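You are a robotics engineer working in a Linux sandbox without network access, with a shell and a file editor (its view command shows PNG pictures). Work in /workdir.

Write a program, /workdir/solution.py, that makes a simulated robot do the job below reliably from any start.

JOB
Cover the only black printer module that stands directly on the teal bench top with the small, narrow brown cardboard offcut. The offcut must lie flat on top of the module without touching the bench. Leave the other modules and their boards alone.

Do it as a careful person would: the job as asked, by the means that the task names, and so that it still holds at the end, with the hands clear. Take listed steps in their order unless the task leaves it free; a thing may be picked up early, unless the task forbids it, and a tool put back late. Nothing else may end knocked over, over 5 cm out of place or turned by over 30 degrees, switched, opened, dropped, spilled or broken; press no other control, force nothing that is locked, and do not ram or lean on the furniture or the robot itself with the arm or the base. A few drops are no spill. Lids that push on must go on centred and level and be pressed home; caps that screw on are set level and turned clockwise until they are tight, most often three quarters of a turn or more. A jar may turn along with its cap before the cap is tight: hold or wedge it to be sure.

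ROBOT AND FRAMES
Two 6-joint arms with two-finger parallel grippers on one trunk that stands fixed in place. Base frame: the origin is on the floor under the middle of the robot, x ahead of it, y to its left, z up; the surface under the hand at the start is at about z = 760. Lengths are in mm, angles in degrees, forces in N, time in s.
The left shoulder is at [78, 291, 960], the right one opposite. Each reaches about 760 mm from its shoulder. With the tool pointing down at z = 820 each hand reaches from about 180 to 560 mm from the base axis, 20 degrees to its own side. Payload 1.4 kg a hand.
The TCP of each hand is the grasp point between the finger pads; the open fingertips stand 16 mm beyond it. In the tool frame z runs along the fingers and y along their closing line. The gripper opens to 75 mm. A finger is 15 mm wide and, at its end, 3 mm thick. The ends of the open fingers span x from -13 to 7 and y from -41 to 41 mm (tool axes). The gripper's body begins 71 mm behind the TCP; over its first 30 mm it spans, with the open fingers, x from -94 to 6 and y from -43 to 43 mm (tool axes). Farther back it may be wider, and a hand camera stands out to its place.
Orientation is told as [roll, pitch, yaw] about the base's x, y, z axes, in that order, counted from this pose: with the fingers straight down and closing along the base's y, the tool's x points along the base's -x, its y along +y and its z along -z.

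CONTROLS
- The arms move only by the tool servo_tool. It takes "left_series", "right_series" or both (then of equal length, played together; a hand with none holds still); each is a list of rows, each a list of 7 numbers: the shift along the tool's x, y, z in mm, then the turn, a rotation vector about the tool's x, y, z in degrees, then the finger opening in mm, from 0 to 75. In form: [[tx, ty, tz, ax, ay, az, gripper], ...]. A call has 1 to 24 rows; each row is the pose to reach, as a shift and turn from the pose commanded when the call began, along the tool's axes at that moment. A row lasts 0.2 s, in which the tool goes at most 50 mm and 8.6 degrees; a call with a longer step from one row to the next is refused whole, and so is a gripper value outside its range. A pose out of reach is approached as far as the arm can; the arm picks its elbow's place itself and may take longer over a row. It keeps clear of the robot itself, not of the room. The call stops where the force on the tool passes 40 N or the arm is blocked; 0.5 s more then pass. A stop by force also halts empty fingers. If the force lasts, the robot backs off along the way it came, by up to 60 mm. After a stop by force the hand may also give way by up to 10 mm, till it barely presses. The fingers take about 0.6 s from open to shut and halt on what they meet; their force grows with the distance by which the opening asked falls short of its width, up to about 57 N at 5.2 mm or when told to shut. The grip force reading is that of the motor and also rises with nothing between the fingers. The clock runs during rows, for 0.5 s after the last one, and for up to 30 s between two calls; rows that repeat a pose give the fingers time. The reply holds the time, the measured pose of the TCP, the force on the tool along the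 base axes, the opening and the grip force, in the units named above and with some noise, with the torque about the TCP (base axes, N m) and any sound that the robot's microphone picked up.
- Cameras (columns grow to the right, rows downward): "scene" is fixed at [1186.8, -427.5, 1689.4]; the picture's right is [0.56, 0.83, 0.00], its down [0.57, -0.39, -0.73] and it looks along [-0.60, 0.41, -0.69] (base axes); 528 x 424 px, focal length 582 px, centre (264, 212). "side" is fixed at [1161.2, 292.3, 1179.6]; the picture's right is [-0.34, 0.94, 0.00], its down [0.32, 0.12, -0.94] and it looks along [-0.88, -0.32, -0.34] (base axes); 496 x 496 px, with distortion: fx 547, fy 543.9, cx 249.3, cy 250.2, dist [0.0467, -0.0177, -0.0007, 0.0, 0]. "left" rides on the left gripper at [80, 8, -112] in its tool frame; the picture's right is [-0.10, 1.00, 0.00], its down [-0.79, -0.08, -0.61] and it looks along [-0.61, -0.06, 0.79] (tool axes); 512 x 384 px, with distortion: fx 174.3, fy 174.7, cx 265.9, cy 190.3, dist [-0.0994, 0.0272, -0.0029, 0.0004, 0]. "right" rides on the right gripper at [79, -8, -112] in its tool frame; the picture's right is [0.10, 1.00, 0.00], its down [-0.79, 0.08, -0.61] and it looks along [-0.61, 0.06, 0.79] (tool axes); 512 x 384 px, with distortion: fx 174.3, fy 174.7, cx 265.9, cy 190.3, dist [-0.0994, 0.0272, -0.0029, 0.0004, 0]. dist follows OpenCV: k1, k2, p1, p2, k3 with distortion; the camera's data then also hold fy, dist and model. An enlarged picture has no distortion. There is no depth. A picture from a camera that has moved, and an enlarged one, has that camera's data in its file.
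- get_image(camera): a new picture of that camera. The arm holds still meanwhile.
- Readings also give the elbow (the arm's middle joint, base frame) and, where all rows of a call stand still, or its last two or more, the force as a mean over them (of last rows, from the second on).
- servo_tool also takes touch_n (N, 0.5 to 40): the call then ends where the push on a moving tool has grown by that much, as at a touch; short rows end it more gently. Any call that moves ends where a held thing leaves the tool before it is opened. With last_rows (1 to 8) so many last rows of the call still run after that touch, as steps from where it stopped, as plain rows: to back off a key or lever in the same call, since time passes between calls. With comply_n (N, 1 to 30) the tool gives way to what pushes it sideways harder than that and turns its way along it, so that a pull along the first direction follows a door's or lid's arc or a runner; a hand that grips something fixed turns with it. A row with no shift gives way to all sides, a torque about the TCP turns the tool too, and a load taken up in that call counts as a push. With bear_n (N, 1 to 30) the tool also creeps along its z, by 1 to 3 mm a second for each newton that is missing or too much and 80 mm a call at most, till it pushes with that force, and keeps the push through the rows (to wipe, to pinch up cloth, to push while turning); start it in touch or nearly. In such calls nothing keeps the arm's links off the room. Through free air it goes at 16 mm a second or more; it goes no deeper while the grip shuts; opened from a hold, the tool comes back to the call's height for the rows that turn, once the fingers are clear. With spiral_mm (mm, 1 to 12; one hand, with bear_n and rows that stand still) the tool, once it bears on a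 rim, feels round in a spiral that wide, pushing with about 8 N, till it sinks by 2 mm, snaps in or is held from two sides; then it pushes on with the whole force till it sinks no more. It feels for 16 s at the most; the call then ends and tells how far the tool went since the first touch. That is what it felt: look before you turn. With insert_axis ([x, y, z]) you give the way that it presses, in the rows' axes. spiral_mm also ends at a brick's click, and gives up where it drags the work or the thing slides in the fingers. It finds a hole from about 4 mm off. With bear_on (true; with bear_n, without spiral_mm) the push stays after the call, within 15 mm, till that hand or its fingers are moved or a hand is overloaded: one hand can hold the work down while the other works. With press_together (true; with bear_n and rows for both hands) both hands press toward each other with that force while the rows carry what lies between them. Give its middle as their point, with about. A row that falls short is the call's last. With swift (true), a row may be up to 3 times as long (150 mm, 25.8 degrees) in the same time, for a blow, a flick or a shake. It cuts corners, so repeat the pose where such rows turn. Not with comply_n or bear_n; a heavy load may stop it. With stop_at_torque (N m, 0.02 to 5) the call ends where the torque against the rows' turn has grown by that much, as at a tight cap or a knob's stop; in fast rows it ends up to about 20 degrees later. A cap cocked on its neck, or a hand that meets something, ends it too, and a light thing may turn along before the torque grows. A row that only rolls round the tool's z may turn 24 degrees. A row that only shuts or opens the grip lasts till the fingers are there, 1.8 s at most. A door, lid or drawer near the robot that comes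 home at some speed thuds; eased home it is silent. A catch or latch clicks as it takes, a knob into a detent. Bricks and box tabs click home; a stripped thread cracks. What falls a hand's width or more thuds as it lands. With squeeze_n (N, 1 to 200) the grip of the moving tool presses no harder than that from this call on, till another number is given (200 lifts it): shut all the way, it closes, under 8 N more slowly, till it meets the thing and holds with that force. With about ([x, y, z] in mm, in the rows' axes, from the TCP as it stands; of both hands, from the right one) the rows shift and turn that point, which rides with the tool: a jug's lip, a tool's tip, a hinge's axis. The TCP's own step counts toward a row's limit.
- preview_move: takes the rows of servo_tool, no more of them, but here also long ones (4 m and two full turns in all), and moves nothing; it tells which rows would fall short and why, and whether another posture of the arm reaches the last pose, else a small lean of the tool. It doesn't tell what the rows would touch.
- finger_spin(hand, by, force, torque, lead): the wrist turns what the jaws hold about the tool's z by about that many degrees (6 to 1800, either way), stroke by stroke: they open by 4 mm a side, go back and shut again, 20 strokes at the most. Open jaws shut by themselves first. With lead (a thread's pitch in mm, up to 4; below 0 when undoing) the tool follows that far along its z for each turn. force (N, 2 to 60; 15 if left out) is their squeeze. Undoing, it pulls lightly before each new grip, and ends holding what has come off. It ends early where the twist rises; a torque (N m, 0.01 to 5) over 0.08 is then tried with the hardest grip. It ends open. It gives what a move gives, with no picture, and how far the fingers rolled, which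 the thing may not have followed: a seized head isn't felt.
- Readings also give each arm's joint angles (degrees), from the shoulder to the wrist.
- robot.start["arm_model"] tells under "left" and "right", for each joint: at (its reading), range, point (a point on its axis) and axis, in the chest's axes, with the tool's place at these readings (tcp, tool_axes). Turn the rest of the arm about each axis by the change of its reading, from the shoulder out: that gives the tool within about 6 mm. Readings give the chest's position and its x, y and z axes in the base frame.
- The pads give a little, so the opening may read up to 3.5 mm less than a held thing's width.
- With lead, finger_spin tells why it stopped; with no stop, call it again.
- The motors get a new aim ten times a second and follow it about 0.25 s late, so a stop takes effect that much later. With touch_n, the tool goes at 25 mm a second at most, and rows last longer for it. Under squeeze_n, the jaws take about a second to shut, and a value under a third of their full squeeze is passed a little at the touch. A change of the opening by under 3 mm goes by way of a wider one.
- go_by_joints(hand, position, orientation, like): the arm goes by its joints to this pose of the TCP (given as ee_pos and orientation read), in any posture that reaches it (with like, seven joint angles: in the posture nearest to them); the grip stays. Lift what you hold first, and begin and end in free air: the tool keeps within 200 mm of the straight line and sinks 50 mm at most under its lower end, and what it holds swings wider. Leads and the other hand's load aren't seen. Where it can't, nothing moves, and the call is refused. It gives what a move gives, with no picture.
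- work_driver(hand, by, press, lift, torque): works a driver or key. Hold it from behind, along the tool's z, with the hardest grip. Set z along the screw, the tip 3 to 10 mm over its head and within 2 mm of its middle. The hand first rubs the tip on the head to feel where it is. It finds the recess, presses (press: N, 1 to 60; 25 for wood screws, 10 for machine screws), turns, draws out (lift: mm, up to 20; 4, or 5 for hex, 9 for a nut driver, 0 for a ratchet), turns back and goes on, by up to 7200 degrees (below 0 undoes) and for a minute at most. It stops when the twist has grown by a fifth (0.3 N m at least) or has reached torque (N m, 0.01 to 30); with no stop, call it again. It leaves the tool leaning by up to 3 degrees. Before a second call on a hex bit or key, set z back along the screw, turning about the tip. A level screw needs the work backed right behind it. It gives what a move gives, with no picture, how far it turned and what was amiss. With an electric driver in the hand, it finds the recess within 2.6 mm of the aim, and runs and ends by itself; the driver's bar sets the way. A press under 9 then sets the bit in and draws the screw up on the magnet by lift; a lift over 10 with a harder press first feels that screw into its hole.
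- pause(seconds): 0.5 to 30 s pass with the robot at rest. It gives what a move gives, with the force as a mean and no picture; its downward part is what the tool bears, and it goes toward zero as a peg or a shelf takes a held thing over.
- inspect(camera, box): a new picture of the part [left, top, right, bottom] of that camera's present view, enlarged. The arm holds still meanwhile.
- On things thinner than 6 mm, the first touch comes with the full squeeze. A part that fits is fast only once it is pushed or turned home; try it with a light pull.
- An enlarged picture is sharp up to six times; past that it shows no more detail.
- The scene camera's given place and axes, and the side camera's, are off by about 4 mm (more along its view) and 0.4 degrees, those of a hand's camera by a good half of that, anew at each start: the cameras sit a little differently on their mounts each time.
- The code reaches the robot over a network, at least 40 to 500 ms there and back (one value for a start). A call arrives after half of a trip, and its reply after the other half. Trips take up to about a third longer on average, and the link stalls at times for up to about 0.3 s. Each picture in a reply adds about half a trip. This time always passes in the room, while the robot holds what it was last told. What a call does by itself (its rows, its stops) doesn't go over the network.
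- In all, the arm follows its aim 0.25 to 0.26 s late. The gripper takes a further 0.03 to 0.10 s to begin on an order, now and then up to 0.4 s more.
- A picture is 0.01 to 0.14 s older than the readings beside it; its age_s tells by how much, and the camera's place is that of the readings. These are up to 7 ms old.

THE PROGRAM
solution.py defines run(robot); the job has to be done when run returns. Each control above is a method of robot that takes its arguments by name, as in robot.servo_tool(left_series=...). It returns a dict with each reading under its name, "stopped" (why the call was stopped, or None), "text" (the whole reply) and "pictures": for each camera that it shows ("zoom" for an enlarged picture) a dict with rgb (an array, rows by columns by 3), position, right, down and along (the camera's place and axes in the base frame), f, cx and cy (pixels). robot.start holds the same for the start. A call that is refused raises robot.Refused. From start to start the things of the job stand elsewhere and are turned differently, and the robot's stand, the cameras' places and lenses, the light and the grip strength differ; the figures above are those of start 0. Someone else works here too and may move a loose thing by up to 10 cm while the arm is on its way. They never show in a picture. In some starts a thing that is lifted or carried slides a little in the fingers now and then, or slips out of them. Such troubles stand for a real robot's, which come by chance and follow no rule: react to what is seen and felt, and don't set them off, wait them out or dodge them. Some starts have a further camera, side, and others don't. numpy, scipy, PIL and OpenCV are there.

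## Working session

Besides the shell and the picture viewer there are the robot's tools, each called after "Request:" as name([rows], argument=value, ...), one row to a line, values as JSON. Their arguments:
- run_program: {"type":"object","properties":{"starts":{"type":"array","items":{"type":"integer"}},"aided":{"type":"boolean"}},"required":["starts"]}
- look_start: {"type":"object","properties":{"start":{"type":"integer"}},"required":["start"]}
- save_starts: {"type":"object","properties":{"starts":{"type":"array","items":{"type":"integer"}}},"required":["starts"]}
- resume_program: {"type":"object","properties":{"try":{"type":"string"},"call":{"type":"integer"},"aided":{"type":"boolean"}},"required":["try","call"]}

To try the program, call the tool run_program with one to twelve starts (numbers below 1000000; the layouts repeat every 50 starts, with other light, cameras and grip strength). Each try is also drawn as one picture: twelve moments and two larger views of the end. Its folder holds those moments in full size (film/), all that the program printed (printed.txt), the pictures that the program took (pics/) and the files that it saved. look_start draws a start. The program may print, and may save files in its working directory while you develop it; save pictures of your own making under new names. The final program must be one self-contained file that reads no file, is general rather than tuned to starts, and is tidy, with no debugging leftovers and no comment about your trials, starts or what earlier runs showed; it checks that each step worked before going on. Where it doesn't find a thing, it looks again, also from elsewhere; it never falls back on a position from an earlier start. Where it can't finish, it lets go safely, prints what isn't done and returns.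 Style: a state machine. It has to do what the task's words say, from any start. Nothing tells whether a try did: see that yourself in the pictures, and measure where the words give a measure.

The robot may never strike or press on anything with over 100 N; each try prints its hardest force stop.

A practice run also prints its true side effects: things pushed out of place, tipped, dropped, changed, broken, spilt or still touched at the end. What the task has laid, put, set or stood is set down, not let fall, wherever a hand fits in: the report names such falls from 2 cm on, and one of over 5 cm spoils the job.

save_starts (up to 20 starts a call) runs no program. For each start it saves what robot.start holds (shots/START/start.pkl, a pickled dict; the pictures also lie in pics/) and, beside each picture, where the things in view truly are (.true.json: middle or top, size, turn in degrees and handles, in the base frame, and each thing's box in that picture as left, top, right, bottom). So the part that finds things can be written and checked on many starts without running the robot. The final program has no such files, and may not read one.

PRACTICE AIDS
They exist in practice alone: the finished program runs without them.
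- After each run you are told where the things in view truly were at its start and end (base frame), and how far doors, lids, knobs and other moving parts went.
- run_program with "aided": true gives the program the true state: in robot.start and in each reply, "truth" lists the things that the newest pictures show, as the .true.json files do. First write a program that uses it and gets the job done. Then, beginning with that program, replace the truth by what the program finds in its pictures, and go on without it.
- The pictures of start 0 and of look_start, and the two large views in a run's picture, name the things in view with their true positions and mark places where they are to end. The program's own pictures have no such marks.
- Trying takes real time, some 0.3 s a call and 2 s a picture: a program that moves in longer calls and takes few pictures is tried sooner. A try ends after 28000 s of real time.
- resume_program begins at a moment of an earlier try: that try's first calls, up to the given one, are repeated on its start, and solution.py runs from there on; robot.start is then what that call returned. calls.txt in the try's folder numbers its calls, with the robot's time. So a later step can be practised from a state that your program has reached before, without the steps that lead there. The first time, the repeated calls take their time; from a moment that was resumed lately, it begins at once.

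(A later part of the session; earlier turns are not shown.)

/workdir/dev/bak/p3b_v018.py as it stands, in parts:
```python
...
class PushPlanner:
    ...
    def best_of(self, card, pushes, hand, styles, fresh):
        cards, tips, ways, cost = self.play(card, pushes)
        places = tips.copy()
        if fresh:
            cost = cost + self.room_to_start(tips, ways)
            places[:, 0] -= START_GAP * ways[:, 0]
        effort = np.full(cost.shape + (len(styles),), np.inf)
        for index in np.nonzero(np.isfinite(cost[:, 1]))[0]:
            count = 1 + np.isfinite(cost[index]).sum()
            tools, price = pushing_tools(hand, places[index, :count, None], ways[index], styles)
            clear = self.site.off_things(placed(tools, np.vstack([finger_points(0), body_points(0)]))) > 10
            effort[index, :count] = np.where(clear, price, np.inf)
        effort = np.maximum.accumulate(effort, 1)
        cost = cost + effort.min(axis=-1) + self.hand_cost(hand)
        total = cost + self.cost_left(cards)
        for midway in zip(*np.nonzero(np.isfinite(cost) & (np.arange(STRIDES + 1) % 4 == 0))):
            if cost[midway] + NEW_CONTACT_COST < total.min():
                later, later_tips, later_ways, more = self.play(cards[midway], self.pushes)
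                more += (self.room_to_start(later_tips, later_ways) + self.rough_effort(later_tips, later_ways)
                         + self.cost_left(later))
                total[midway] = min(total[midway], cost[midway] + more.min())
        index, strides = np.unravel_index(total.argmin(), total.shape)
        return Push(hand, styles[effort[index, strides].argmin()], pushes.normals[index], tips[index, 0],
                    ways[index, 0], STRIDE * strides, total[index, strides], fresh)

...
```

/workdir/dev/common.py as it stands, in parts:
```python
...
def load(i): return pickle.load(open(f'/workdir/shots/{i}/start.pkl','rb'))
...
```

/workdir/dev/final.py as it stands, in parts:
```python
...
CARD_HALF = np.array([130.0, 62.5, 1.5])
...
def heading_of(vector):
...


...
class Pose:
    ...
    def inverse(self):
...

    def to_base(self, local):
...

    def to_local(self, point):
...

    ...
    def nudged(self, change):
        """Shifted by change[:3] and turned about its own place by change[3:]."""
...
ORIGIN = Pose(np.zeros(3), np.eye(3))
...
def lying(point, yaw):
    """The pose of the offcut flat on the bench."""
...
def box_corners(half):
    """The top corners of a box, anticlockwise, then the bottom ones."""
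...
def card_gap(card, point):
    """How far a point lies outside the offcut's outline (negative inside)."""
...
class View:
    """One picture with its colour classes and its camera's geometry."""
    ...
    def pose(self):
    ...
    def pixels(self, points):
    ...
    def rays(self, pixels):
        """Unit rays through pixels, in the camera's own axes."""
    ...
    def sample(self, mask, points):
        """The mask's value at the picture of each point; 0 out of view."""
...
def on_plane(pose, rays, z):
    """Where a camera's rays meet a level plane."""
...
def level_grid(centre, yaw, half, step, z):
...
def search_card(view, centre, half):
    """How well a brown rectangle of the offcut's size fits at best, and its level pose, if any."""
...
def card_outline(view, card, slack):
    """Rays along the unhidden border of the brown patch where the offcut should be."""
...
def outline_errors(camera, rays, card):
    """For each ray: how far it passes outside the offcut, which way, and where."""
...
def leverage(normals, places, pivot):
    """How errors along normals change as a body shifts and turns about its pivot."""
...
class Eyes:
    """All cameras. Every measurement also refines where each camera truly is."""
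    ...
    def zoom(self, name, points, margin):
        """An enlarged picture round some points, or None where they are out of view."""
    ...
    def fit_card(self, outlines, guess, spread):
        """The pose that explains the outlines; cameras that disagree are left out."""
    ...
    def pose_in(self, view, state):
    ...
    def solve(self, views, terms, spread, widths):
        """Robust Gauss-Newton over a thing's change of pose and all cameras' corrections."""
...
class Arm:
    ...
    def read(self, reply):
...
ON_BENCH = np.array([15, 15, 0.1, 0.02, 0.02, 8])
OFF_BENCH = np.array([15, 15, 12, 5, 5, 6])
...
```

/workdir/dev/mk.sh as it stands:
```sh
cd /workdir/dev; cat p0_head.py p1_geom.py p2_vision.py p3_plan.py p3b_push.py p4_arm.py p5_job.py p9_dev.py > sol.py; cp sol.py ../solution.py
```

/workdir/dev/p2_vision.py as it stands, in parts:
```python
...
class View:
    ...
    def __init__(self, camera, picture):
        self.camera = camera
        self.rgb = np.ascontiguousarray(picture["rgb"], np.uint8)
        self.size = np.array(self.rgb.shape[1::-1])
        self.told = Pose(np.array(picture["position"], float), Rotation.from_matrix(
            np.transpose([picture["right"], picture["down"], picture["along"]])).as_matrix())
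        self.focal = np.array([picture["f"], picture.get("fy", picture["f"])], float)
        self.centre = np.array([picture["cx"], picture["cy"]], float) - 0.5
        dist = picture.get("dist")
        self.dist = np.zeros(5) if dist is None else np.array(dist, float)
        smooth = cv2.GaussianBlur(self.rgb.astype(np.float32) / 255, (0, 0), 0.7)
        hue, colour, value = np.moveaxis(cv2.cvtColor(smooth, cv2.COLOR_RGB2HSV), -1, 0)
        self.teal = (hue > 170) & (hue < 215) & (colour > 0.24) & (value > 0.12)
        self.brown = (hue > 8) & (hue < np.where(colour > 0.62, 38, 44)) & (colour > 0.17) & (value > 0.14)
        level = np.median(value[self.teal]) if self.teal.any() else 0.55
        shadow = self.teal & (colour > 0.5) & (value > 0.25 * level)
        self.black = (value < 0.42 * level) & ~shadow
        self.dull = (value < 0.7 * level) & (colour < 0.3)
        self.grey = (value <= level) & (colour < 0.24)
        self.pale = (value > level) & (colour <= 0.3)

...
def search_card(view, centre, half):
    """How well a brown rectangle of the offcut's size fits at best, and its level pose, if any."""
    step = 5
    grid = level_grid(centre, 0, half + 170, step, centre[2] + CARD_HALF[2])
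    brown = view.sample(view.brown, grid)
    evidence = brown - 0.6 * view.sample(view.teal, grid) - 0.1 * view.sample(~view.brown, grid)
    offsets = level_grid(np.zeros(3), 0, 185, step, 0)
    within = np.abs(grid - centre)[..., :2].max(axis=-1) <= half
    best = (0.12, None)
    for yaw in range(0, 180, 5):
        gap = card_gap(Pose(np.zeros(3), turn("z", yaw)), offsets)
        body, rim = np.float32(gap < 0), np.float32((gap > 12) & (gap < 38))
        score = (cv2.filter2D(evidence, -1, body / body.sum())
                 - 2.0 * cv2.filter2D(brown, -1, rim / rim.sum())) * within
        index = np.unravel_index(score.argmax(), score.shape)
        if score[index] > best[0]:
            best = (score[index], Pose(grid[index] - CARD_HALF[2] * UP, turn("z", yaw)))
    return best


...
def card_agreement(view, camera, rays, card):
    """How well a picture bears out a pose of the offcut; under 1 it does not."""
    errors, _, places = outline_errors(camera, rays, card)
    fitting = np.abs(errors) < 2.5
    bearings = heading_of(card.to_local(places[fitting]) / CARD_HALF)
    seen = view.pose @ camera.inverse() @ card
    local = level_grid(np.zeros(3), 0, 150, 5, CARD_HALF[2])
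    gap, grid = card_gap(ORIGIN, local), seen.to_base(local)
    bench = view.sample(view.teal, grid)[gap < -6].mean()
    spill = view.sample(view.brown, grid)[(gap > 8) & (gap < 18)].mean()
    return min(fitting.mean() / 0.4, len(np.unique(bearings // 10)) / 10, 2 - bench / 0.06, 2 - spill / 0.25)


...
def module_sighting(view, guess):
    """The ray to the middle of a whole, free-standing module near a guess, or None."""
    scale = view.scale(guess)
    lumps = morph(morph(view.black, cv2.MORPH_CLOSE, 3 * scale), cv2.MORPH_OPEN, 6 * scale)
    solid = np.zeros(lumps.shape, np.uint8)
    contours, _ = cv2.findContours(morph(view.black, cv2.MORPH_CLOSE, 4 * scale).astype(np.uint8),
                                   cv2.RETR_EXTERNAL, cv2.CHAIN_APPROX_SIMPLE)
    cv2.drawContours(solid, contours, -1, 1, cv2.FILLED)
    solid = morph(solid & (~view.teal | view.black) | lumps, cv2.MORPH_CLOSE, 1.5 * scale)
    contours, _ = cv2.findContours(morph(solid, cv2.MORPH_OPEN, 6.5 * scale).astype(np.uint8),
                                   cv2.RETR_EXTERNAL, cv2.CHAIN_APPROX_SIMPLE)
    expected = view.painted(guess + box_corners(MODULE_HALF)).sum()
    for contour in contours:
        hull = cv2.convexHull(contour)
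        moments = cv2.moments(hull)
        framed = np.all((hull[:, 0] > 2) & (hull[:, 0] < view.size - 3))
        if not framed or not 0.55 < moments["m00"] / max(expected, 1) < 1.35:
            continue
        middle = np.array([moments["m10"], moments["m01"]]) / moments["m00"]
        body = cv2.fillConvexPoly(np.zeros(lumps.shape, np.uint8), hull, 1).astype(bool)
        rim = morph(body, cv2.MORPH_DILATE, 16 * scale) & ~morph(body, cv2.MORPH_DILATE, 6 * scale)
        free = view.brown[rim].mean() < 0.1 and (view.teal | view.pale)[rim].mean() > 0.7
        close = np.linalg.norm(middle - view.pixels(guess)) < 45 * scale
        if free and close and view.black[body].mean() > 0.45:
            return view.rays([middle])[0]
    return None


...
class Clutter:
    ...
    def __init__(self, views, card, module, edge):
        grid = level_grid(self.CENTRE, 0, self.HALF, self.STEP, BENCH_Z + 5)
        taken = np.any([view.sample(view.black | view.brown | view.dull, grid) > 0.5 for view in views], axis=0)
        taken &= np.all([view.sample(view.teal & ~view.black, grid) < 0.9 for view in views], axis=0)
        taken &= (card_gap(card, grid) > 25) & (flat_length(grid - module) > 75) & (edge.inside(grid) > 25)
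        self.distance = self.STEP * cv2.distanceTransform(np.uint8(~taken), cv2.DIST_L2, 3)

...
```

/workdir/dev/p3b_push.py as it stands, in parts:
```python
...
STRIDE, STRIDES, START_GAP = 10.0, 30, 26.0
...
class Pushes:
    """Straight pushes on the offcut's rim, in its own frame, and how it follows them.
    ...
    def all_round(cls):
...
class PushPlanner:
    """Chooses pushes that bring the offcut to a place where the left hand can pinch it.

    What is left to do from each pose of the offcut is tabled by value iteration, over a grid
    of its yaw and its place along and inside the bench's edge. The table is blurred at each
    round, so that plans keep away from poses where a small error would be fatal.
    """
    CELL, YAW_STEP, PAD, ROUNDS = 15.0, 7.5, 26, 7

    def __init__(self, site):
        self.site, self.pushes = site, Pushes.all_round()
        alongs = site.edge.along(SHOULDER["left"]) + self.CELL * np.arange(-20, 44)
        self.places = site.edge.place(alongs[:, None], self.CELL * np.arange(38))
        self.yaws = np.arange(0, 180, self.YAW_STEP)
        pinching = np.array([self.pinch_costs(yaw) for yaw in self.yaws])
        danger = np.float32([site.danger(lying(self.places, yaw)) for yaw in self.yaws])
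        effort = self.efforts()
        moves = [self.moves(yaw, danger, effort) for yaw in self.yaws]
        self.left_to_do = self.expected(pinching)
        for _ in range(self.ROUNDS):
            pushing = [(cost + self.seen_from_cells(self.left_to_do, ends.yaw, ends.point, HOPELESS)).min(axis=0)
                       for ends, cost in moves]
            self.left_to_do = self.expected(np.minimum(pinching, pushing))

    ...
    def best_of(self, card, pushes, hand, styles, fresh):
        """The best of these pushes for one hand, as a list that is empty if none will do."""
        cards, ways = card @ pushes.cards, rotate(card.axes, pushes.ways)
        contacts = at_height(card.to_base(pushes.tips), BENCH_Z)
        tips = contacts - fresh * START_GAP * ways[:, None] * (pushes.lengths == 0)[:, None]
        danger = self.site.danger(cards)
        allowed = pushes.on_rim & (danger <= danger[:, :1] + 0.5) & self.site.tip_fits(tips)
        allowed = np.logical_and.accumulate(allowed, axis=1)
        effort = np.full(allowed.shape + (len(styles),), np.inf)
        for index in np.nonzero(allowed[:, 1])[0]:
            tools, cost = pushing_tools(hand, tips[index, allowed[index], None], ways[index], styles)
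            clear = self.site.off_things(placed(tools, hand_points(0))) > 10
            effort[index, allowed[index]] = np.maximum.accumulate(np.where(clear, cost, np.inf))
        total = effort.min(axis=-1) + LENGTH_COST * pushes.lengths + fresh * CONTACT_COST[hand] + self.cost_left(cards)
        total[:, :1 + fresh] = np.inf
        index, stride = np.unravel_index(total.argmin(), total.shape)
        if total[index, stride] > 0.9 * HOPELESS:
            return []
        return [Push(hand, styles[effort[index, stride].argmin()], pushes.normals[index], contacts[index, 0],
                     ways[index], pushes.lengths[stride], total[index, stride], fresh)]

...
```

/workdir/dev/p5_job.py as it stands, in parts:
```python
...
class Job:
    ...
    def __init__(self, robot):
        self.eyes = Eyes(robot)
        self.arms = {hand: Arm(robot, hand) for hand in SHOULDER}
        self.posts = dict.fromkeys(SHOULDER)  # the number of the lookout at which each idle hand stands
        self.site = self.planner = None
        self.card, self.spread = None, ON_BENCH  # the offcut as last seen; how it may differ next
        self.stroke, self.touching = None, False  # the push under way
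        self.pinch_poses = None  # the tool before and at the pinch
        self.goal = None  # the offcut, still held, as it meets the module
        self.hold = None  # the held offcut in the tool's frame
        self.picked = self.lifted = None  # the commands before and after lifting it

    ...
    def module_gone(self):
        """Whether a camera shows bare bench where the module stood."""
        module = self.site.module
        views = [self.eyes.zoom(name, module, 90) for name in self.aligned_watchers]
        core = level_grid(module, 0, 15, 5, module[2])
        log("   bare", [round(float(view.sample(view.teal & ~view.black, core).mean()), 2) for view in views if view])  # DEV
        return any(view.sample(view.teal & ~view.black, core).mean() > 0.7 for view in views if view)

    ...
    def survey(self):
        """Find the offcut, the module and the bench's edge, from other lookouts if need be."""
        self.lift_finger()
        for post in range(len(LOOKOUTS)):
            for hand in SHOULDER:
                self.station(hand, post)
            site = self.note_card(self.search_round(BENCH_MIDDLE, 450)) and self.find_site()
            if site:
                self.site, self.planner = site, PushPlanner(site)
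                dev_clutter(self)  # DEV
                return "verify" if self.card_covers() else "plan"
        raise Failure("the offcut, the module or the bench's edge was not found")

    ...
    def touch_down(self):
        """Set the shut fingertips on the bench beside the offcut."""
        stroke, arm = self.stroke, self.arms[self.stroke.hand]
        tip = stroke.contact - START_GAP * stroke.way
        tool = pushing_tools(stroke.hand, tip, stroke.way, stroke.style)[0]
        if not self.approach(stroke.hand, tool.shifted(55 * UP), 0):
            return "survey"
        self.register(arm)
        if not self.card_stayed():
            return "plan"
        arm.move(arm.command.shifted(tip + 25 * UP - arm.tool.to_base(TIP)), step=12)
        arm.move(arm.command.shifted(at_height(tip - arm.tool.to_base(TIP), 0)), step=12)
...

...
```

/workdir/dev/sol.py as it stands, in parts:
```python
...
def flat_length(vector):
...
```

View /workdir/dev/m.png

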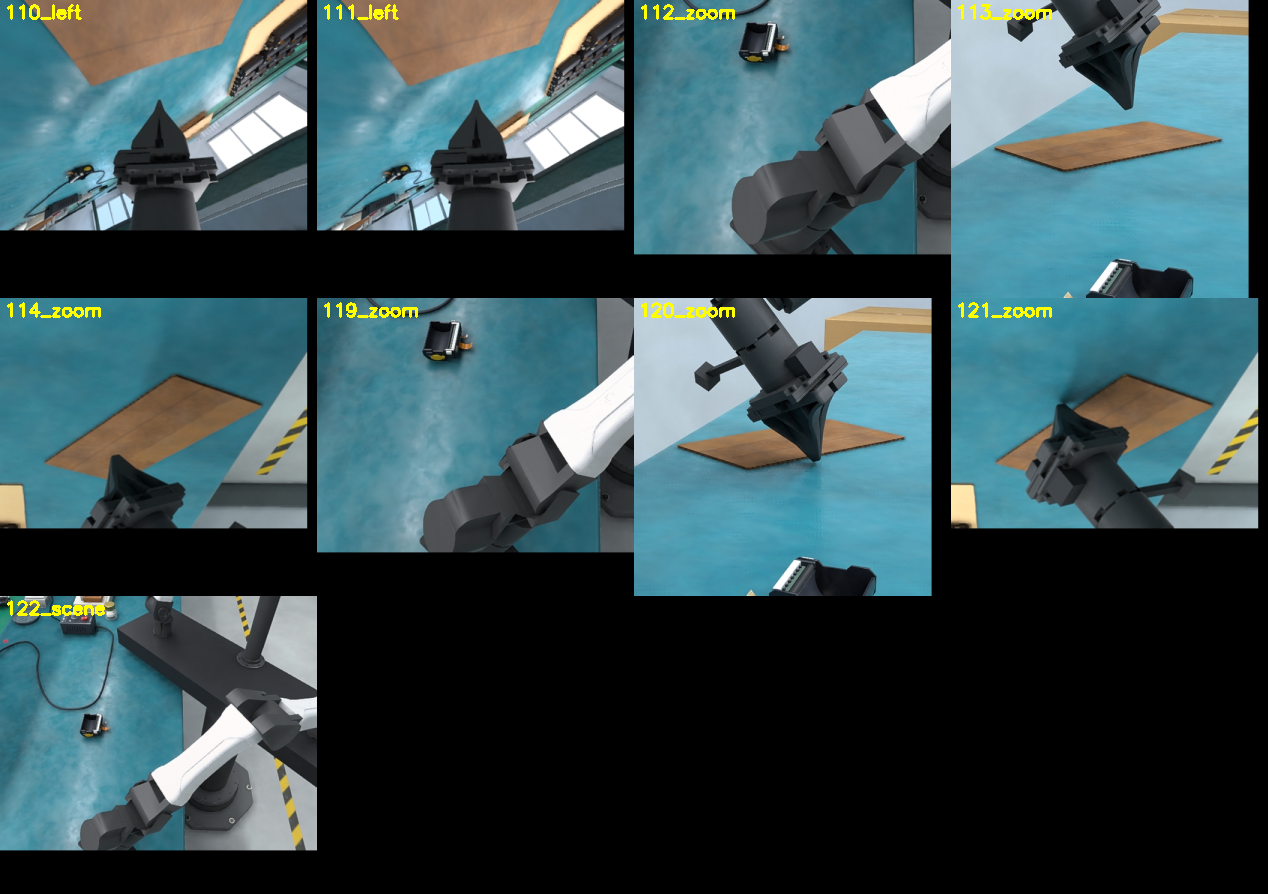

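```bash
cd /workdir/dev && cat > t12.py <<'EOF'
import json, sys
exec(open('/workdir/dev/final.py').read())
np.set_printoptions(precision=2, suppress=True, linewidth=200)
d='/workdir/runs/023_start208/pics/'
def pic(n):
    j=json.load(open(d+n+'.json')); j['rgb']=cv2.imread(d+n+'.png')[...,::-1]; return j
class R: start={'pictures':dict.fromkeys(['scene','side','right','left'])}
e=Eyes(R)
for n,f in (('right',[-2.1,-1.7,-2.5,0.6,1.9,0.9]),):
    e.cameras[n].fix=np.array(f); e.cameras[n].aligned=True; s=e.slots[n]; e.doubt[s,s]=np.diag(e.RETURN_DOUBT**2)
_a=card_agreement
def card_agreement(view,camera,rays,card):
    errors, _, places = outline_errors(camera, rays, card)
    fitting = np.abs(errors) < 2.5
    bearings = heading_of(card.to_local(places[fitting]) / CARD_HALF)
    m=_a(view,camera,rays,card); print('  ',view.camera.name,len(rays),'fit',fitting.mean().round(2),'bins',len(np.unique(bearings//10)),'merit',round(float(m),2)); return m
guess=lying(np.array([705,271,0.]),195); ims=[]
for fs in (('113_zoom','114_zoom'),('120_zoom','121_zoom')):
    out=[]
    for n,f in zip(('side','right'),fs):
        v=View(e.cameras[n],pic(f)); r=card_outline(v,guess,37.5); out.append((v,r))
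    card=e.fit_card(out,guess,ON_BENCH); print(card and (card.point,card.yaw)); guess=card or guess
    for v,r in out:
        im=v.rgb[...,::-1].copy()
        for p in v.pixels(v.pose.to_base(r*100)): cv2.circle(im,tuple(int(x) for x in p),2,(0,0,255),-1)
        cv2.polylines(im,[np.int32(v.pixels(guess.to_base(box_corners(CARD_HALF)[:4])))],True,(0,255,0))
        ims.append(cv2.resize(im,(480,400)))
cv2.imwrite('m.png',np.hstack(ims))
EOF
python3 t12.py
```

```text
   side 186 fit 1.0 bins 36 merit 2.0
   right 166 fit 1.0 bins 34 merit 1.18
(array([707.4 , 271.93, 761.5 ]), np.float64(-165.51838195566265))
   side 202 fit 1.0 bins 33 merit -0.01
   right 175 fit 0.98 bins 26 merit 0.06
   right 175 fit 0.98 bins 26 merit 0.06
None
```

View /workdir/dev/m.png

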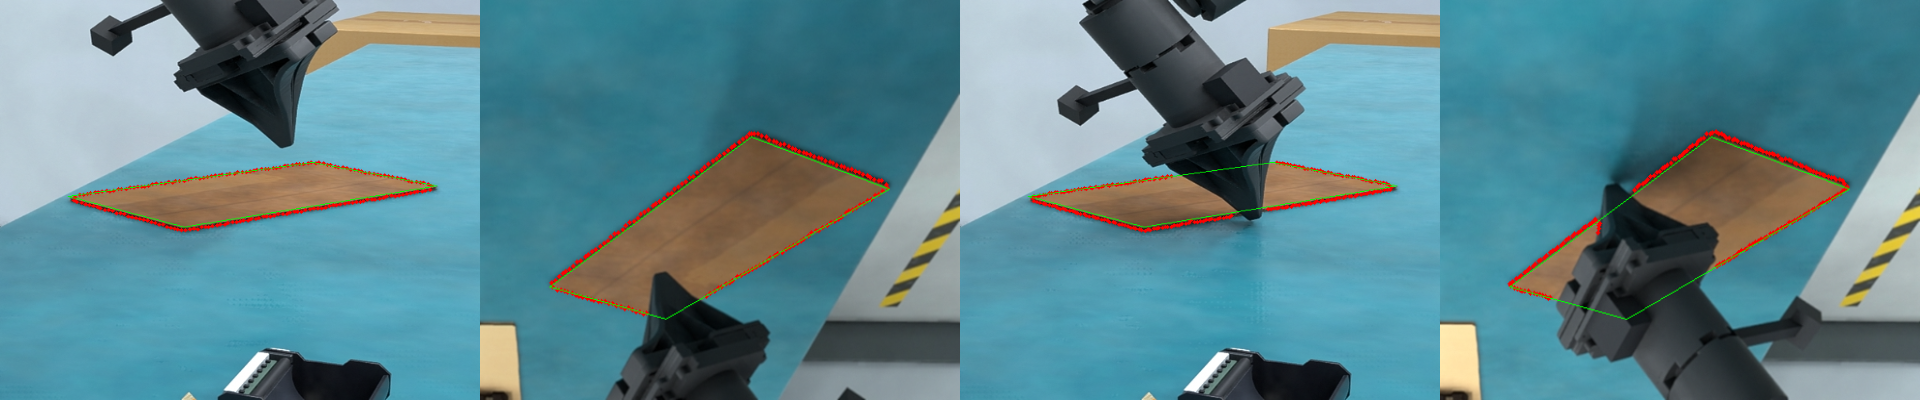

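```bash
cd /workdir/dev && nproc && cat > t14.py <<'EOF'
import json, sys, glob, random, pickle, os
from multiprocessing import Pool
exec(open('/workdir/dev/final.py').read())
cv2.setNumThreads(1)
class R: start={'pictures':dict.fromkeys(['scene','side','right','left'])}
def one(f):
    j=json.load(open(f)); j['rgb']=cv2.imread(f[:-4]+'png')[...,::-1]
    p=np.array(j['position'])
    if np.hypot(*(p[:2]-[200,-385]))<30: n='right'
    elif p[0]>800 or p[2]>1300: n='scene'
    else: return None
    e=Eyes(R); v=View(e.cameras[n],j)
    c=on_plane(v.pose,v.rays([v.size/2]),762)[0]
    s,g=search_card(v,c,120)
    if g is None: return None
    r=card_outline(v,g,60)
    if len(r)<30: return None
    def terms(change, poses):
        card = g.nudged(change); errors, normals, places = outline_errors(poses[0], r, card)
        yield errors, normals, places, -leverage(normals, places, card.point)
    st,_,_=e.solve([v],terms,OFF_BENCH,np.geomspace(50,1.5,24)); card=g.nudged(st[:6]); camera=e.pose_in(v,st)
    errors,_,places=outline_errors(camera,r,card); fit=np.abs(errors)<2.5
    bins=len(np.unique(heading_of(card.to_local(places[fit])/CARD_HALF)//10))
    seen=v.pose@camera.inverse()@card; local=level_grid(np.zeros(3),0,150,5,1.5); gap,grid=card_gap(ORIGIN,local),seen.to_base(local)
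    val=cv2.GaussianBlur(v.rgb.astype(np.float32)/255,(0,0),.7).max(-1); level=np.median(val[v.teal]) if v.teal.any() else .55
    b=[v.sample(m,grid)[gap<-6].mean() for m in (v.teal,v.teal&~v.black,v.teal&~v.black&~v.dull,v.teal&(val>.6*level))]
    return f,fit.mean(),bins,*b,v.sample(v.brown,grid)[(gap>8)&(gap<18)].mean()
fs=sorted(glob.glob('/workdir/runs/02[0-3]*/pics/*zoom.json')); random.seed(1); fs=random.sample(fs,900)+['/workdir/runs/023_start208/pics/12%d_zoom.json'%k for k in (0,1)]
with Pool(min(8,os.cpu_count())) as p: res=[r for r in p.map(one,fs,8) if r]
pickle.dump(res,open('t14.pkl','wb'))
a=np.array([r[1:] for r in res]); good=(a[:,0]>.85)&(a[:,1]>=18)
print(len(a),good.sum(),'rejected by bench term:',(a[good,2:6]>.06).sum(0),'by spill',(a[good,6]>.25).sum())
print(np.round(np.percentile(a[good,2:],[50,90,99,100],axis=0),3)); print([np.round(r[1:],2) for r in res[-2:]])
EOF
OMP_NUM_THREADS=1 timeout 570 python3 t14.py
```

```text
2
671 579 rejected by bench term: [34  0  0  0] by spill 2
[[0.    0.    0.    0.    0.   ]
 [0.039 0.002 0.001 0.    0.015]
 [0.119 0.023 0.015 0.003 0.155]
 [0.201 0.035 0.035 0.035 0.302]]
[array([ 1., 36.,  0.,  0.,  0.,  0.,  0.]), array([9.8e-01, 2.6e+01, 1.2e-01, 1.0e-02, 1.0e-02, 0.0e+00, 0.0e+00])]
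```

```bash
cd /workdir/dev && python3 - <<'EOF'
def sub(p, pairs):
    s=open(p).read()
    for old,new in pairs:
        assert s.count(old)==1, (p, old, s.count(old))
        s=s.replace(old,new)
    open(p,'w').write(s)
sub('p2_vision.py', [
('''        self.dull = ''','''        self.bench = self.teal & ~self.black
        self.dull = '''),
('''0.6 * view.sample(view.teal, grid)''','''0.6 * view.sample(view.bench, grid)'''),
('''    bench = view.sample(view.teal, grid)[gap < -6].mean()''','''    bench = view.sample(view.bench, grid)[gap < -6].mean()'''),
('''view.sample(view.teal & ~view.black, grid) < 0.9''','''view.sample(view.bench, grid) < 0.9'''),
('''solid & (~view.teal | view.black) | lumps''','''solid & ~view.bench | lumps'''),
])
sub('p3b_push.py', [
('''    round, so that plans keep away from poses where a small error would be fatal.
''','''    round, so that plans keep away from poses where a small error would be fatal.
    No push begins where an earlier one did, so that one that had no effect is not repeated.
'''),
('''    def __init__(self, site):
        self.site, self.pushes = site, Pushes.all_round()
''','''    def __init__(self, site, earlier_contacts):
        self.site, self.earlier_contacts, self.pushes = site, earlier_contacts, Pushes.all_round()
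'''),
('''        allowed = np.logical_and.accumulate(allowed, axis=1)
''','''        if fresh:
            for contact in self.earlier_contacts:
                allowed &= flat_length(contacts[:, :1] - contact) > 12
        allowed = np.logical_and.accumulate(allowed, axis=1)
'''),
])
sub('p5_job.py', [
('''        self.pinch_poses = None''','''        self.contacts = []  # where pushes have begun
        self.pinch_poses = None'''),
('''PushPlanner(site)''','''PushPlanner(site, self.contacts)'''),
('''        tip = stroke.contact - START_GAP * stroke.way
''','''        self.contacts.append(stroke.contact)
        tip = stroke.contact - START_GAP * stroke.way
'''),
('''        return any(view.sample(view.teal & ~view.black, core)''','''        return any(view.sample(view.bench, core)'''),
])
EOF
python3 mkfinal.py; sh mk.sh; python3 t12.py; grep -n "PushPlanner\|planner" t10.py
```

```text
unused: ['_', '__getitem__', '__init__', '__matmul__', 'carry', 'lay', 'pinch', 'plan', 'survey', 'touch_down', 'verify']
undefined: ['trouble']
suspect: [] lines 1417
   side 186 fit 1.0 bins 36 merit 2.0
   right 166 fit 1.0 bins 34 merit 1.94
(array([707.4 , 271.93, 761.5 ]), np.float64(-165.51838195566265))
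   side 202 fit 1.0 bins 33 merit 1.76
   right 175 fit 0.98 bins 26 merit 1.85
(array([707.16, 272.12, 761.5 ]), np.float64(-165.49034163054))
40:    r=np.random.default_rng(i); p,yaw,mod,off=L[i%30]; site=Site(Edge(-45,off),NoClutter(),mod); t=time.process_time(); P=PushPlanner(site); t=time.process_time()-t
```

```bash
cd /workdir/dev && sed -n '36,75p' t10.py
```

```text
        low=min(low,site.edge.inside(card.point))
    m=pinch_options('left',card[None],site)[-1][0]; low=min(low,site.edge.inside(card.point))
    return ('FAIL' if m<-.3 or low<8 else 'weak' if m<0.1 else 'ok'),T,n,'%s %s m%.2f low%d'%(s,st(card),m,low)
def one(i):
    r=np.random.default_rng(i); p,yaw,mod,off=L[i%30]; site=Site(Edge(-45,off),NoClutter(),mod); t=time.process_time(); P=PushPlanner(site); t=time.process_time()-t
    out=[]
    for kind in sys.argv[1].split(','):
        if kind=='start': card=lying(p,yaw)
        if kind=='spin': card=lying(p,r.uniform(0,180))
        if kind=='hard': card=lying(site.edge.place(r.uniform(330,600),r.uniform(55,75)),135+r.uniform(55,125))
        if kind=='edge': card=lying(site.edge.place(r.uniform(450,760),r.uniform(15,50)),135+r.uniform(-90,90))
        if kind=='mod': card=lying(mod+np.append(r.uniform(-110,110,2),0),r.uniform(0,180))
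        if kind=='way':
            h=r.uniform(heading_of(mod-SHOULDER['left']),0); card=lying(SHOULDER['left']+direction(h)*r.uniform(600,820),h+r.uniform(-40,40))
        if kind=='shift':
            while True:
                card=lying(p+direction(r.uniform(0,360))*r.uniform(50,100),yaw+r.uniform(-30,30))
                if site.edge.inside(card.point)>45: break
        out.append((kind,i,*trial(site,P,card,r)))
    return out,t,resource.getrusage(0).ru_maxrss//1024
if __name__=='__main__':
  al=[]
  with Pool(2) as pool:
    for out,t,mem in pool.imap(one,eval(sys.argv[2])):
        for o in out:
            al.append(o)
            if len(sys.argv)>3 or o[2]!='ok' or o[3]>4: print(*o,flush=True)
  print('t',round(t,1),'MB',mem)
  for k in dict.fromkeys(o[0] for o in al):
    a=[o for o in al if o[0]==k]; print(k,len(a),{v:sum(o[2]==v for o in a) for v in ('ok','weak','FAIL')},'T %.1f steps %.1f'%(np.mean([o[3] for o in a]),np.mean([o[4] for o in a])))
```

```bash
cd /workdir/dev && sed -n '1,35p' t10.py
```

```text
# offline closed-loop push simulation with noise: t10.py KINDS "range" [verbose]
exec(open('sol.py').read().split('# DEV hooks')[0])
import pickle,time,sys,resource
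from multiprocessing import Pool
np.set_printoptions(precision=1,suppress=True,linewidth=250)
L=pickle.load(open('layouts.pkl','rb'))
class NoClutter:
    def gap(s,p): return np.full(p.shape[:-1],500.)
def sim(card,tip,way,d,nrm,c,phi):
    for _ in range(int(d/2)):
        tip=tip+2*way; n=direction(card.yaw+nrm); loc=at_height(card.to_local(tip),0)
        pen=loc@direction(nrm)+np.abs(direction(nrm))@CARD_HALF
        if pen<=0 or abs(loc@direction(nrm+90))>np.abs(direction(nrm+90))@CARD_HALF+3: continue
        q=np.cross(UP,at_height(tip-card.point,0))/c; st=way-q*(q@way)/(1+q@q)
        f=direction(card.yaw+nrm+np.clip(wrap(heading_of(st)-card.yaw-nrm),-phi,phi)); w=q@f; k=pen/((f+q*w)@n)
        card=lying(card.point+k*f,card.yaw+np.degrees(k*w/c))
    return card,tip
def trial(site,P,card,r):
    st=lambda c:'(%d,%d,%d)'%(site.edge.along(c.point),site.edge.inside(c.point),wrap(c.yaw-135,180))
    s=st(card); push=None; low=site.edge.inside(card.point); T=0; n=0
    for n in range(90):
        seen=lying(card.point+r.normal(0,.7,3),card.yaw+r.normal(0,.3))
        m=pinch_options('left',seen[None],site)[-1][0]; cost=pinch_cost(m); o=[]
        if push: o+=P.go_on(seen,tip+err,push)
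        if cost>40 and not (o and o[0].cost<push.cost-5): o+=P.start(seen)
        new=min((x for x in o if x.cost<cost),key=lambda x:x.cost,default=None)
        if push and (new is None or new.fresh): card,_=sim(card,tip,push.way,r.uniform(0,9),push.normal,c,phi)
        push=new
        if push is None: break
        if push.fresh:
            err=at_height(r.normal(0,4,3),0); tip=push.contact-START_GAP*push.way-err; c=r.uniform(92,125); phi=r.uniform(3,14); T+=1
            s+=' %s%s'%(st(card) if len(sys.argv)>3 else '',push.hand[0])
        gap=max(card_gap(seen,tip+err)-6,0)+10*push.fresh
        way=direction(heading_of(push.way)+r.normal(0,3))
        card,tip=sim(card,tip,way,min(push.length,45)+gap-(8 if push.fresh else r.normal(0,2)),push.normal,c,phi); s+='.'
```

```bash
cd /workdir/dev && sed -i 's/P=PushPlanner(site)/P=PushPlanner(site,[])/; s/    s=st(card); push=None;/    P.earlier_contacts.clear(); s=st(card); push=None;/; s/err=at_height(r.normal(0,4,3),0); tip/P.earlier_contacts.append(push.contact); err=at_height(r.normal(0,4,3),0); tip/' t10.py && OMP_NUM_THREADS=1 timeout 570 python3 t10.py start,hard,shift "range(30)"
cat > p9c_faults.py <<'EOF'


# DEV: hide the side camera at about half of the starts
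_run2 = run
def run(robot):
    has = "side" in robot.start["pictures"]
    hide = int(robot.start["pictures"]["scene"]["position"][0] * 10) % 2
    print("side:", has, "hidden:", hide)
    if hide:
        init = Eyes.__init__
        class R:
            start = {"pictures": {k: v for k, v in robot.start["pictures"].items() if k != "side"}}
        def new(self, rob):
            init(self, R); self.robot = rob
        Eyes.__init__ = new
    _run2(robot)
EOF
cat sol.py p9c_faults.py > ../solution.py
```

```text
shift 7 ok 8 25 (617,231,33) l... l.. l... l... l.. l..... l... l.... (808,73,17) m0.90 low73
t 15.3 MB 202
start 30 {'ok': 30, 'weak': 0, 'FAIL': 0} T 1.4 steps 5.6
hard 30 {'ok': 30, 'weak': 0, 'FAIL': 0} T 2.0 steps 7.0
shift 30 {'ok': 30, 'weak': 0, 'FAIL': 0} T 1.8 steps 7.8
```

Request:
run_program(starts=[208,258,308,358,264,314,274,324,279,270,275,254], aided=true)

```text
start 208: the program ran to its end; ended at 221 s after 172 calls; force stops 0; side effects: none; picture: runs/024_start208/film.png
truly, at the start (base frame, mm): cardboard offcut middle [405.0, 82.0, 761.0], turned -132.0 degrees; printer module middle [450.0, -179.0, 776.0], turned 45.0 degrees; small module board middle [442.0, -172.0, 761.0], turned 45.0 degrees; screwdriver cord middle [367.0, -491.0, 766.0]
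truly, at the end (base frame, mm): cardboard offcut middle [456.0, -189.0, 793.0], turned 129.0 degrees; printer module middle [450.0, -179.0, 776.0], turned 45.0 degrees; small module board middle [442.0, -172.0, 761.0], turned 45.0 degrees; screwdriver cord middle [367.0, -491.0, 766.0]
side: True hidden: 0
The offcut lies flat on the module.
ST....T.....T..PCLV

start 258: the program ran to its end; ended at 191 s after 146 calls; force stops 0; side effects: none; picture: runs/024_start258/film.png
truly, at the start (base frame, mm): cardboard offcut middle [405.0, 82.0, 761.0], turned -132.0 degrees; printer module middle [450.0, -179.0, 776.0], turned 45.0 degrees; small module board middle [442.0, -172.0, 761.0], turned 45.0 degrees; screwdriver cord middle [367.0, -491.0, 766.0]
truly, at the end (base frame, mm): cardboard offcut middle [456.0, -188.0, 793.0], turned 128.0 degrees; printer module middle [450.0, -179.0, 776.0], turned 45.0 degrees; small module board middle [442.0, -172.0, 761.0], turned 45.0 degrees; screwdriver cord middle [367.0, -491.0, 766.0]
side: True hidden: 1
The offcut lies flat on the module.
ST.....T.....T..PCLV

start 308: the program ran to its end; ended at 194 s after 151 calls; force stops 0; side effects: none; picture: runs/024_start308/film.png
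truly, at the start (base frame, mm): cardboard offcut middle [405.0, 82.0, 761.0], turned -132.0 degrees; printer module middle [450.0, -179.0, 776.0], turned 45.0 degrees; screwdriver cord middle [367.0, -491.0, 766.0]
truly, at the end (base frame, mm): cardboard offcut middle [453.0, -189.0, 793.0], turned 128.0 degrees; printer module middle [450.0, -179.0, 776.0], turned 45.0 degrees; screwdriver cord middle [367.0, -491.0, 766.0]
side: True hidden: 1
The offcut lies flat on the module.
ST.....T.....T..PCLV

start 358: the program ran to its end; ended at 187 s after 178 calls; force stops 0; side effects: none; picture: runs/024_start358/film.png
truly, at the start (base frame, mm): cardboard offcut middle [405.0, 82.0, 761.0], turned -132.0 degrees; printer module middle [450.0, -179.0, 776.0], turned 45.0 degrees; small module board middle [442.0, -172.0, 761.0], turned 45.0 degrees; screwdriver cord middle [367.0, -491.0, 766.0]; supply switch middle [183.0, -619.0, 819.0], turned to 11.0 degrees (shut -11.0, open 11.0)
truly, at the end (base frame, mm): cardboard offcut middle [456.0, -186.0, 793.0], turned 129.0 degrees; printer module middle [450.0, -179.0, 776.0], turned 45.0 degrees; screwdriver cord middle [367.0, -491.0, 766.0]
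truly, parts that move: supply switch turns from -11 (shut) to 11 (open) degrees: 11 at the start, 11 to 11 on the way, 11 at the end
side: True hidden: 0
The offcut lies flat on the module.
ST......T....T..PCLV

start 264: the program ran to its end; ended at 184 s after 166 calls; force stops 0; side effects: none; picture: runs/024_start264/film.png
truly, at the start (base frame, mm): cardboard offcut middle [376.0, 107.0, 761.0], turned -152.0 degrees; printer module middle [578.0, -51.0, 776.0], turned 142.0 degrees; small module board middle [571.0, -59.0, 761.0], turned 142.0 degrees; screwdriver cord middle [332.0, -456.0, 766.0]
truly, at the end (base frame, mm): cardboard offcut middle [587.0, -40.0, 793.0], turned 132.0 degrees; printer module middle [578.0, -51.0, 776.0], turned 142.0 degrees; screwdriver cord middle [332.0, -456.0, 766.0]; supply switch middle [148.0, -584.0, 819.0], turned to 11.0 degrees (shut -11.0, open 11.0)
truly, parts that move: supply switch turns from -11 (shut) to 11 (open) degrees: 11 at the start, 11 to 11 on the way, 11 at the end
side: True hidden: 0
The offcut lies flat on the module.
ST.........T...PCLV

start 314: the program ran to its end; ended at 173 s after 135 calls; force stops 0; side effects: none; picture: runs/024_start314/film.png
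truly, at the start (base frame, mm): cardboard offcut middle [376.0, 107.0, 761.0], turned -152.0 degrees; printer module middle [578.0, -51.0, 776.0], turned 142.0 degrees; small module board middle [571.0, -59.0, 761.0], turned 142.0 degrees; screwdriver cord middle [332.0, -456.0, 766.0]
truly, at the end (base frame, mm): cardboard offcut middle [586.0, -39.0, 793.0], turned 120.0 degrees; printer module middle [578.0, -51.0, 776.0], turned 142.0 degrees; screwdriver cord middle [332.0, -456.0, 766.0]; supply switch middle [148.0, -584.0, 819.0], turned to 11.0 degrees (shut -11.0, open 11.0)
truly, parts that move: supply switch turns from -11 (shut) to 11 (open) degrees: 11 at the start, 11 to 11 on the way, 11 at the end
side: True hidden: 1
The offcut lies flat on the module.
STT.......T.....PCLV

start 274: the program ran to its end; ended at 202 s after 179 calls; force stops 0; side effects: none; picture: runs/024_start274/film.png
truly, at the start (base frame, mm): cardboard offcut middle [524.0, 224.0, 761.0], turned -124.0 degrees; printer module middle [464.0, -225.0, 776.0], turned -46.0 degrees; small module board middle [472.0, -218.0, 761.0], turned -46.0 degrees; screwdriver cord middle [332.0, -456.0, 766.0]
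truly, at the end (base frame, mm): cardboard offcut middle [461.0, -227.0, 793.0], turned -124.0 degrees; printer module middle [464.0, -225.0, 776.0], turned -46.0 degrees; screwdriver cord middle [332.0, -456.0, 766.0]; small module board middle [472.0, -218.0, 761.0], turned -46.0 degrees
truly, parts that move: screwdriver bit turns from 0 (shut) to 360 (open) degrees: 0 at the start, 0 to 0 on the way, 0 at the end
side: True hidden: 0
The offcut lies flat on the module.
STT...T....T..PCLV

start 324: the program ran to its end; ended at 137 s after 149 calls; force stops 0; side effects: none; picture: runs/024_start324/film.png
truly, at the start (base frame, mm): cardboard offcut middle [524.0, 224.0, 761.0], turned -124.0 degrees; printer module middle [464.0, -225.0, 776.0], turned -46.0 degrees; small module board middle [471.0, -218.0, 761.0], turned -46.0 degrees; screwdriver cord middle [332.0, -456.0, 766.0]
truly, at the end (base frame, mm): cardboard offcut middle [454.0, -232.0, 793.0], turned 127.0 degrees; printer module middle [464.0, -225.0, 776.0], turned -46.0 degrees; screwdriver cord middle [332.0, -456.0, 766.0]; small module board middle [471.0, -218.0, 761.0], turned -46.0 degrees
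truly, parts that move: screwdriver bit turns from 0 (shut) to 360 (open) degrees: 0 at the start, 0 to 0 on the way, 0 at the end
side: True hidden: 0
The offcut lies flat on the module.
ST......T...PCLV

start 279: the program ran to its end; ended at 178 s after 155 calls; force stops 0; side effects: none; picture: runs/024_start279/film.png
truly, at the start (base frame, mm): cardboard offcut middle [424.0, 135.0, 761.0], turned 68.0 degrees; printer module middle [623.0, 32.0, 776.0], turned -52.0 degrees; small module board middle [631.0, 38.0, 761.0], turned -53.0 degrees; screwdriver cord middle [367.0, -421.0, 766.0]
truly, at the end (base frame, mm): cardboard offcut middle [611.0, 26.0, 793.0], turned 74.0 degrees; printer module middle [623.0, 32.0, 776.0], turned -53.0 degrees; screwdriver cord middle [367.0, -421.0, 766.0]; supply switch middle [183.0, -548.0, 819.0], turned to 11.0 degrees (shut -11.0, open 11.0); screwdriver speed dial middle [206.0, -588.0, 824.0], turned to 50.0 degrees (shut -50.0, open 50.0)
truly, parts that move: supply switch turns from -11 (shut) to 11 (open) degrees: 11 at the start, 11 to 11 on the way, 11 at the end; screwdriver speed dial turns from -50 (shut) to 50 (open) degrees: 50 at the start, 50 to 50 on the way, 50 at the end
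side: True hidden: 1
The offcut lies flat on the module.
ST...T...T.....T.PCLV

start 270: the program ran to its end; ended at 182 s after 166 calls; force stops 0; side effects: none; picture: runs/024_start270/film.png
truly, at the start (base frame, mm): cardboard offcut middle [527.0, 181.0, 761.0], turned -117.0 degrees; printer module middle [534.0, -187.0, 776.0], turned -94.0 degrees; small module board middle [544.0, -188.0, 761.0], turned -94.0 degrees; screwdriver cord middle [367.0, -491.0, 766.0]
truly, at the end (base frame, mm): cardboard offcut middle [522.0, -188.0, 793.0], turned -105.0 degrees; printer module middle [534.0, -187.0, 776.0], turned -94.0 degrees; screwdriver cord middle [367.0, -491.0, 766.0]
side: True hidden: 1
The offcut lies flat on the module.
ST...T..T.....T.PCLV

start 275: the program ran to its end; ended at 144 s after 114 calls; force stops 0; side effects: none; picture: runs/024_start275/film.png
truly, at the start (base frame, mm): cardboard offcut middle [448.0, 62.0, 761.0], turned -25.0 degrees; printer module middle [542.0, -275.0, 776.0], turned -75.0 degrees; small module board middle [552.0, -273.0, 761.0], turned -75.0 degrees; screwdriver cord middle [332.0, -527.0, 766.0]
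truly, at the end (base frame, mm): cardboard offcut middle [529.0, -280.0, 793.0], turned -52.0 degrees; printer module middle [542.0, -275.0, 776.0], turned -75.0 degrees; screwdriver cord middle [332.0, -527.0, 766.0]
truly, parts that move: screwdriver bit turns from 0 (shut) to 360 (open) degrees: 0 at the start, 0 to 0 on the way, 0 at the end; start lever turns from 0 (shut) to 5 (open) degrees: -0 at the start, -0 to -0 on the way, -0 at the end
side: True hidden: 0
The offcut lies flat on the module.
ST.....PCLV

start 254: the program ran to its end; ended at 179 s after 122 calls; force stops 0; side effects: none; picture: runs/024_start254/film.png
truly, at the start (base frame, mm): cardboard offcut middle [387.0, 54.0, 761.0], turned 31.0 degrees; printer module middle [692.0, -132.0, 776.0], turned -98.0 degrees; screwdriver cord middle [367.0, -491.0, 766.0]
truly, at the end (base frame, mm): cardboard offcut middle [675.0, -134.0, 793.0], turned -28.0 degrees; printer module middle [692.0, -132.0, 776.0], turned -98.0 degrees; screwdriver cord middle [367.0, -491.0, 766.0]
side: True hidden: 1
The offcut lies flat on the module.
ST.......T...PCLV
```

```bash
cd /workdir/dev && sh mk.sh; cp sol.py bak/v024.py; python3 sm.py 024 | cut -c1-230
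```

```text
start208 {'scsileri': 2, 'scsiri': 12, 'siri': 13} maxerr [ 3.  10.3  0.9] minin 45 grip (array([-109.4,   34.7,    0.5]), array([ 2.4, 12.2,  3. ]), 6) 
      mod[0.9 0.5] mod[-3.7 3.4] (([2.,0.6,0.2]),(0.))
start254 {'scleri': 2, 'scri': 21} maxerr [10.5  4.3  2. ] minin 53 grip (array([-110.9,   39.1,    0.5]), array([3.6, 6. , 8.2]), 5) 
      mod[ 0.1 -6.5] noreg@touch_down mod[ 3.4 -14.2] (([2.1,-0.3,-1.3]),(0.))
start258 {'scleri': 2, 'scri': 22, 'ri': 2} maxerr [5.3 5.7 1.1] minin 43 grip (array([-117.4,   30.2,    5.1]), array([0.5, 2.3, 0.5]), 4) 
      mod[-1.7 -6.2] lost@pinch mod[-6.2 -3.6] (([1.6,2.4,-0.7]),(0.))
start264 {'scsileri': 2, 'scsiri': 25} maxerr [5.8 4.8 0.7] minin 57 grip (array([-111.7,   29.4,    2.5]), array([ 2.9, 13.4,  2.7]), 7) 
      mod[-0.1 0.6] mod[1.6 4. ] (([1.2,1.2,0.2]),(0.))
start270 {'scleri': 2, 'scri': 30} maxerr [1.5 5.1 0.6] minin 55 grip (array([108.9,  40.7,   1.3]), array([12.4,  5.2, 12.9]), 9) 
      mod[ 3.9 -1.2] mod[5.6 0.1] SND@lay (([0.3,-1.2,0.1]),(0.))
start274 {'scsileri': 2, 'scsiri': 23, 'scri': 1} maxerr [3.2 6.9 2.2] minin 69 grip (array([107.9,  39.9,  -0.3]), array([6.1, 0.8, 9. ]), 5) 
      mod[ 3.3 -7.5] mod[ 2.4 -0.7] (([1.4,0.6,1.7]),(0.))
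start275 {'scsileri': 2, 'scsiri': 11, 'scri': 3} maxerr [1.6 2.7 0.9] minin 57 grip (array([110.6, -42.2,  -2.5]), array([0.7, 2.1, 4.9]), 5) 
      mod[ 0.7 -1.8] mod[ 2.6 -4. ] (([-0.,-0.7,0.4]),(0.))
start279 {'scleri': 2, 'scri': 27} maxerr [3.  3.4 0.6] minin 54 grip (array([113.3,  38.6,   0. ]), array([6.1, 2. , 3.5]), 5) 
      mod[ 0.7 -0.7] mod[-0.2 -3.1] (([1.,-1.2,-0.1]),(0.))
start308 {'scleri': 2, 'scri': 22, 'ri': 3} maxerr [11.6  4.8  0.7] minin 42 grip (array([-117.2,   43.3,    3.8]), array([0.8, 1.9, 1.8]), 5) 
      mod[-8.5 -0.2] lost@pinch mod[-14.3  4.9] (([2.3,0.9,-0.3]),(0.))
start314 {'scleri': 2, 'scri': 23, 'ri': 1} maxerr [6.5 5.4 1.9] minin 68 grip (array([-109.9,   17.7,    2.4]), array([8.7, 7.8, 4.9]), 5) 
      mod[ 2.4 -1.2] noreg@touch_down mod[ 7.9 -2.2] (([1.6,-0.5,-1.3]),(0.))
start324 {'scsileri': 2, 'scsiri': 20} maxerr [3.4 2.4 1.4] minin 49 grip (array([-109. ,   40.3,    3. ]), array([0.7, 7.5, 5.7]), 5) 
      mod[-4.2 -4.9] modNONE (([2.1,-0.5,0.9]),(0.))
start358 {'scsileri': 2, 'scsiri': 22, 'siri': 4} maxerr [5.  1.8 0.6] minin 44 grip (array([-109.7,   32.5,    0.3]), array([2.7, 6.6, 2.7]), 6) 
      mod[-2.  0.5] mod[-4.5 3.2] (([2.,0.9,-0.2]),(0.))
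```

```bash
cd /workdir/dev && python3 mkfinal.py install && cp final.py bak/final_a.py && python3 -c "
import importlib.util as u; s=u.spec_from_file_location('s','/workdir/solution.py'); import sys; m=u.module_from_spec(s); sys.modules['s']=m; s.loader.exec_module(m); print(m.run)"; rm -rf /workdir/__pycache__; grep -n "#" /workdir/solution.py
```

```text
unused: ['_', '__getitem__', '__init__', '__matmul__', 'carry', 'lay', 'pinch', 'plan', 'survey', 'touch_down', 'verify']
undefined: ['trouble']
suspect: [] lines 1417
<function run at 0x7f412e410900>
32:# ---------------------------------------------------------------- geometry
169:# ------------------------------------------------------------------ vision
586:# ------------------------------------------------------------------- reach
688:# ---------------------------------------------------------------- planning
760:# ----------------------------------------------------------------- pushing
971:# -------------------------------------------------------------------- arms
1067:# --------------------------------------------------------------------- job
1097:        self.posts = dict.fromkeys(SHOULDER)  # the number of the lookout at which each idle hand stands
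1099:        self.card, self.spread = None, ON_BENCH  # the offcut as last seen; how it may differ next
1100:        self.stroke, self.touching = None, False  # the push under way
1101:        self.contacts = []  # where pushes have begun
1102:        self.pinch_poses = None  # the tool before and at the pinch
1103:        self.goal = None  # the offcut, still held, as it meets the module
1104:        self.hold = None  # the held offcut in the tool's frame
1105:        self.picked = self.lifted = None  # the commands before and after lifting it
1123:    # Looking
1245:    # Moving
1273:    # States
```

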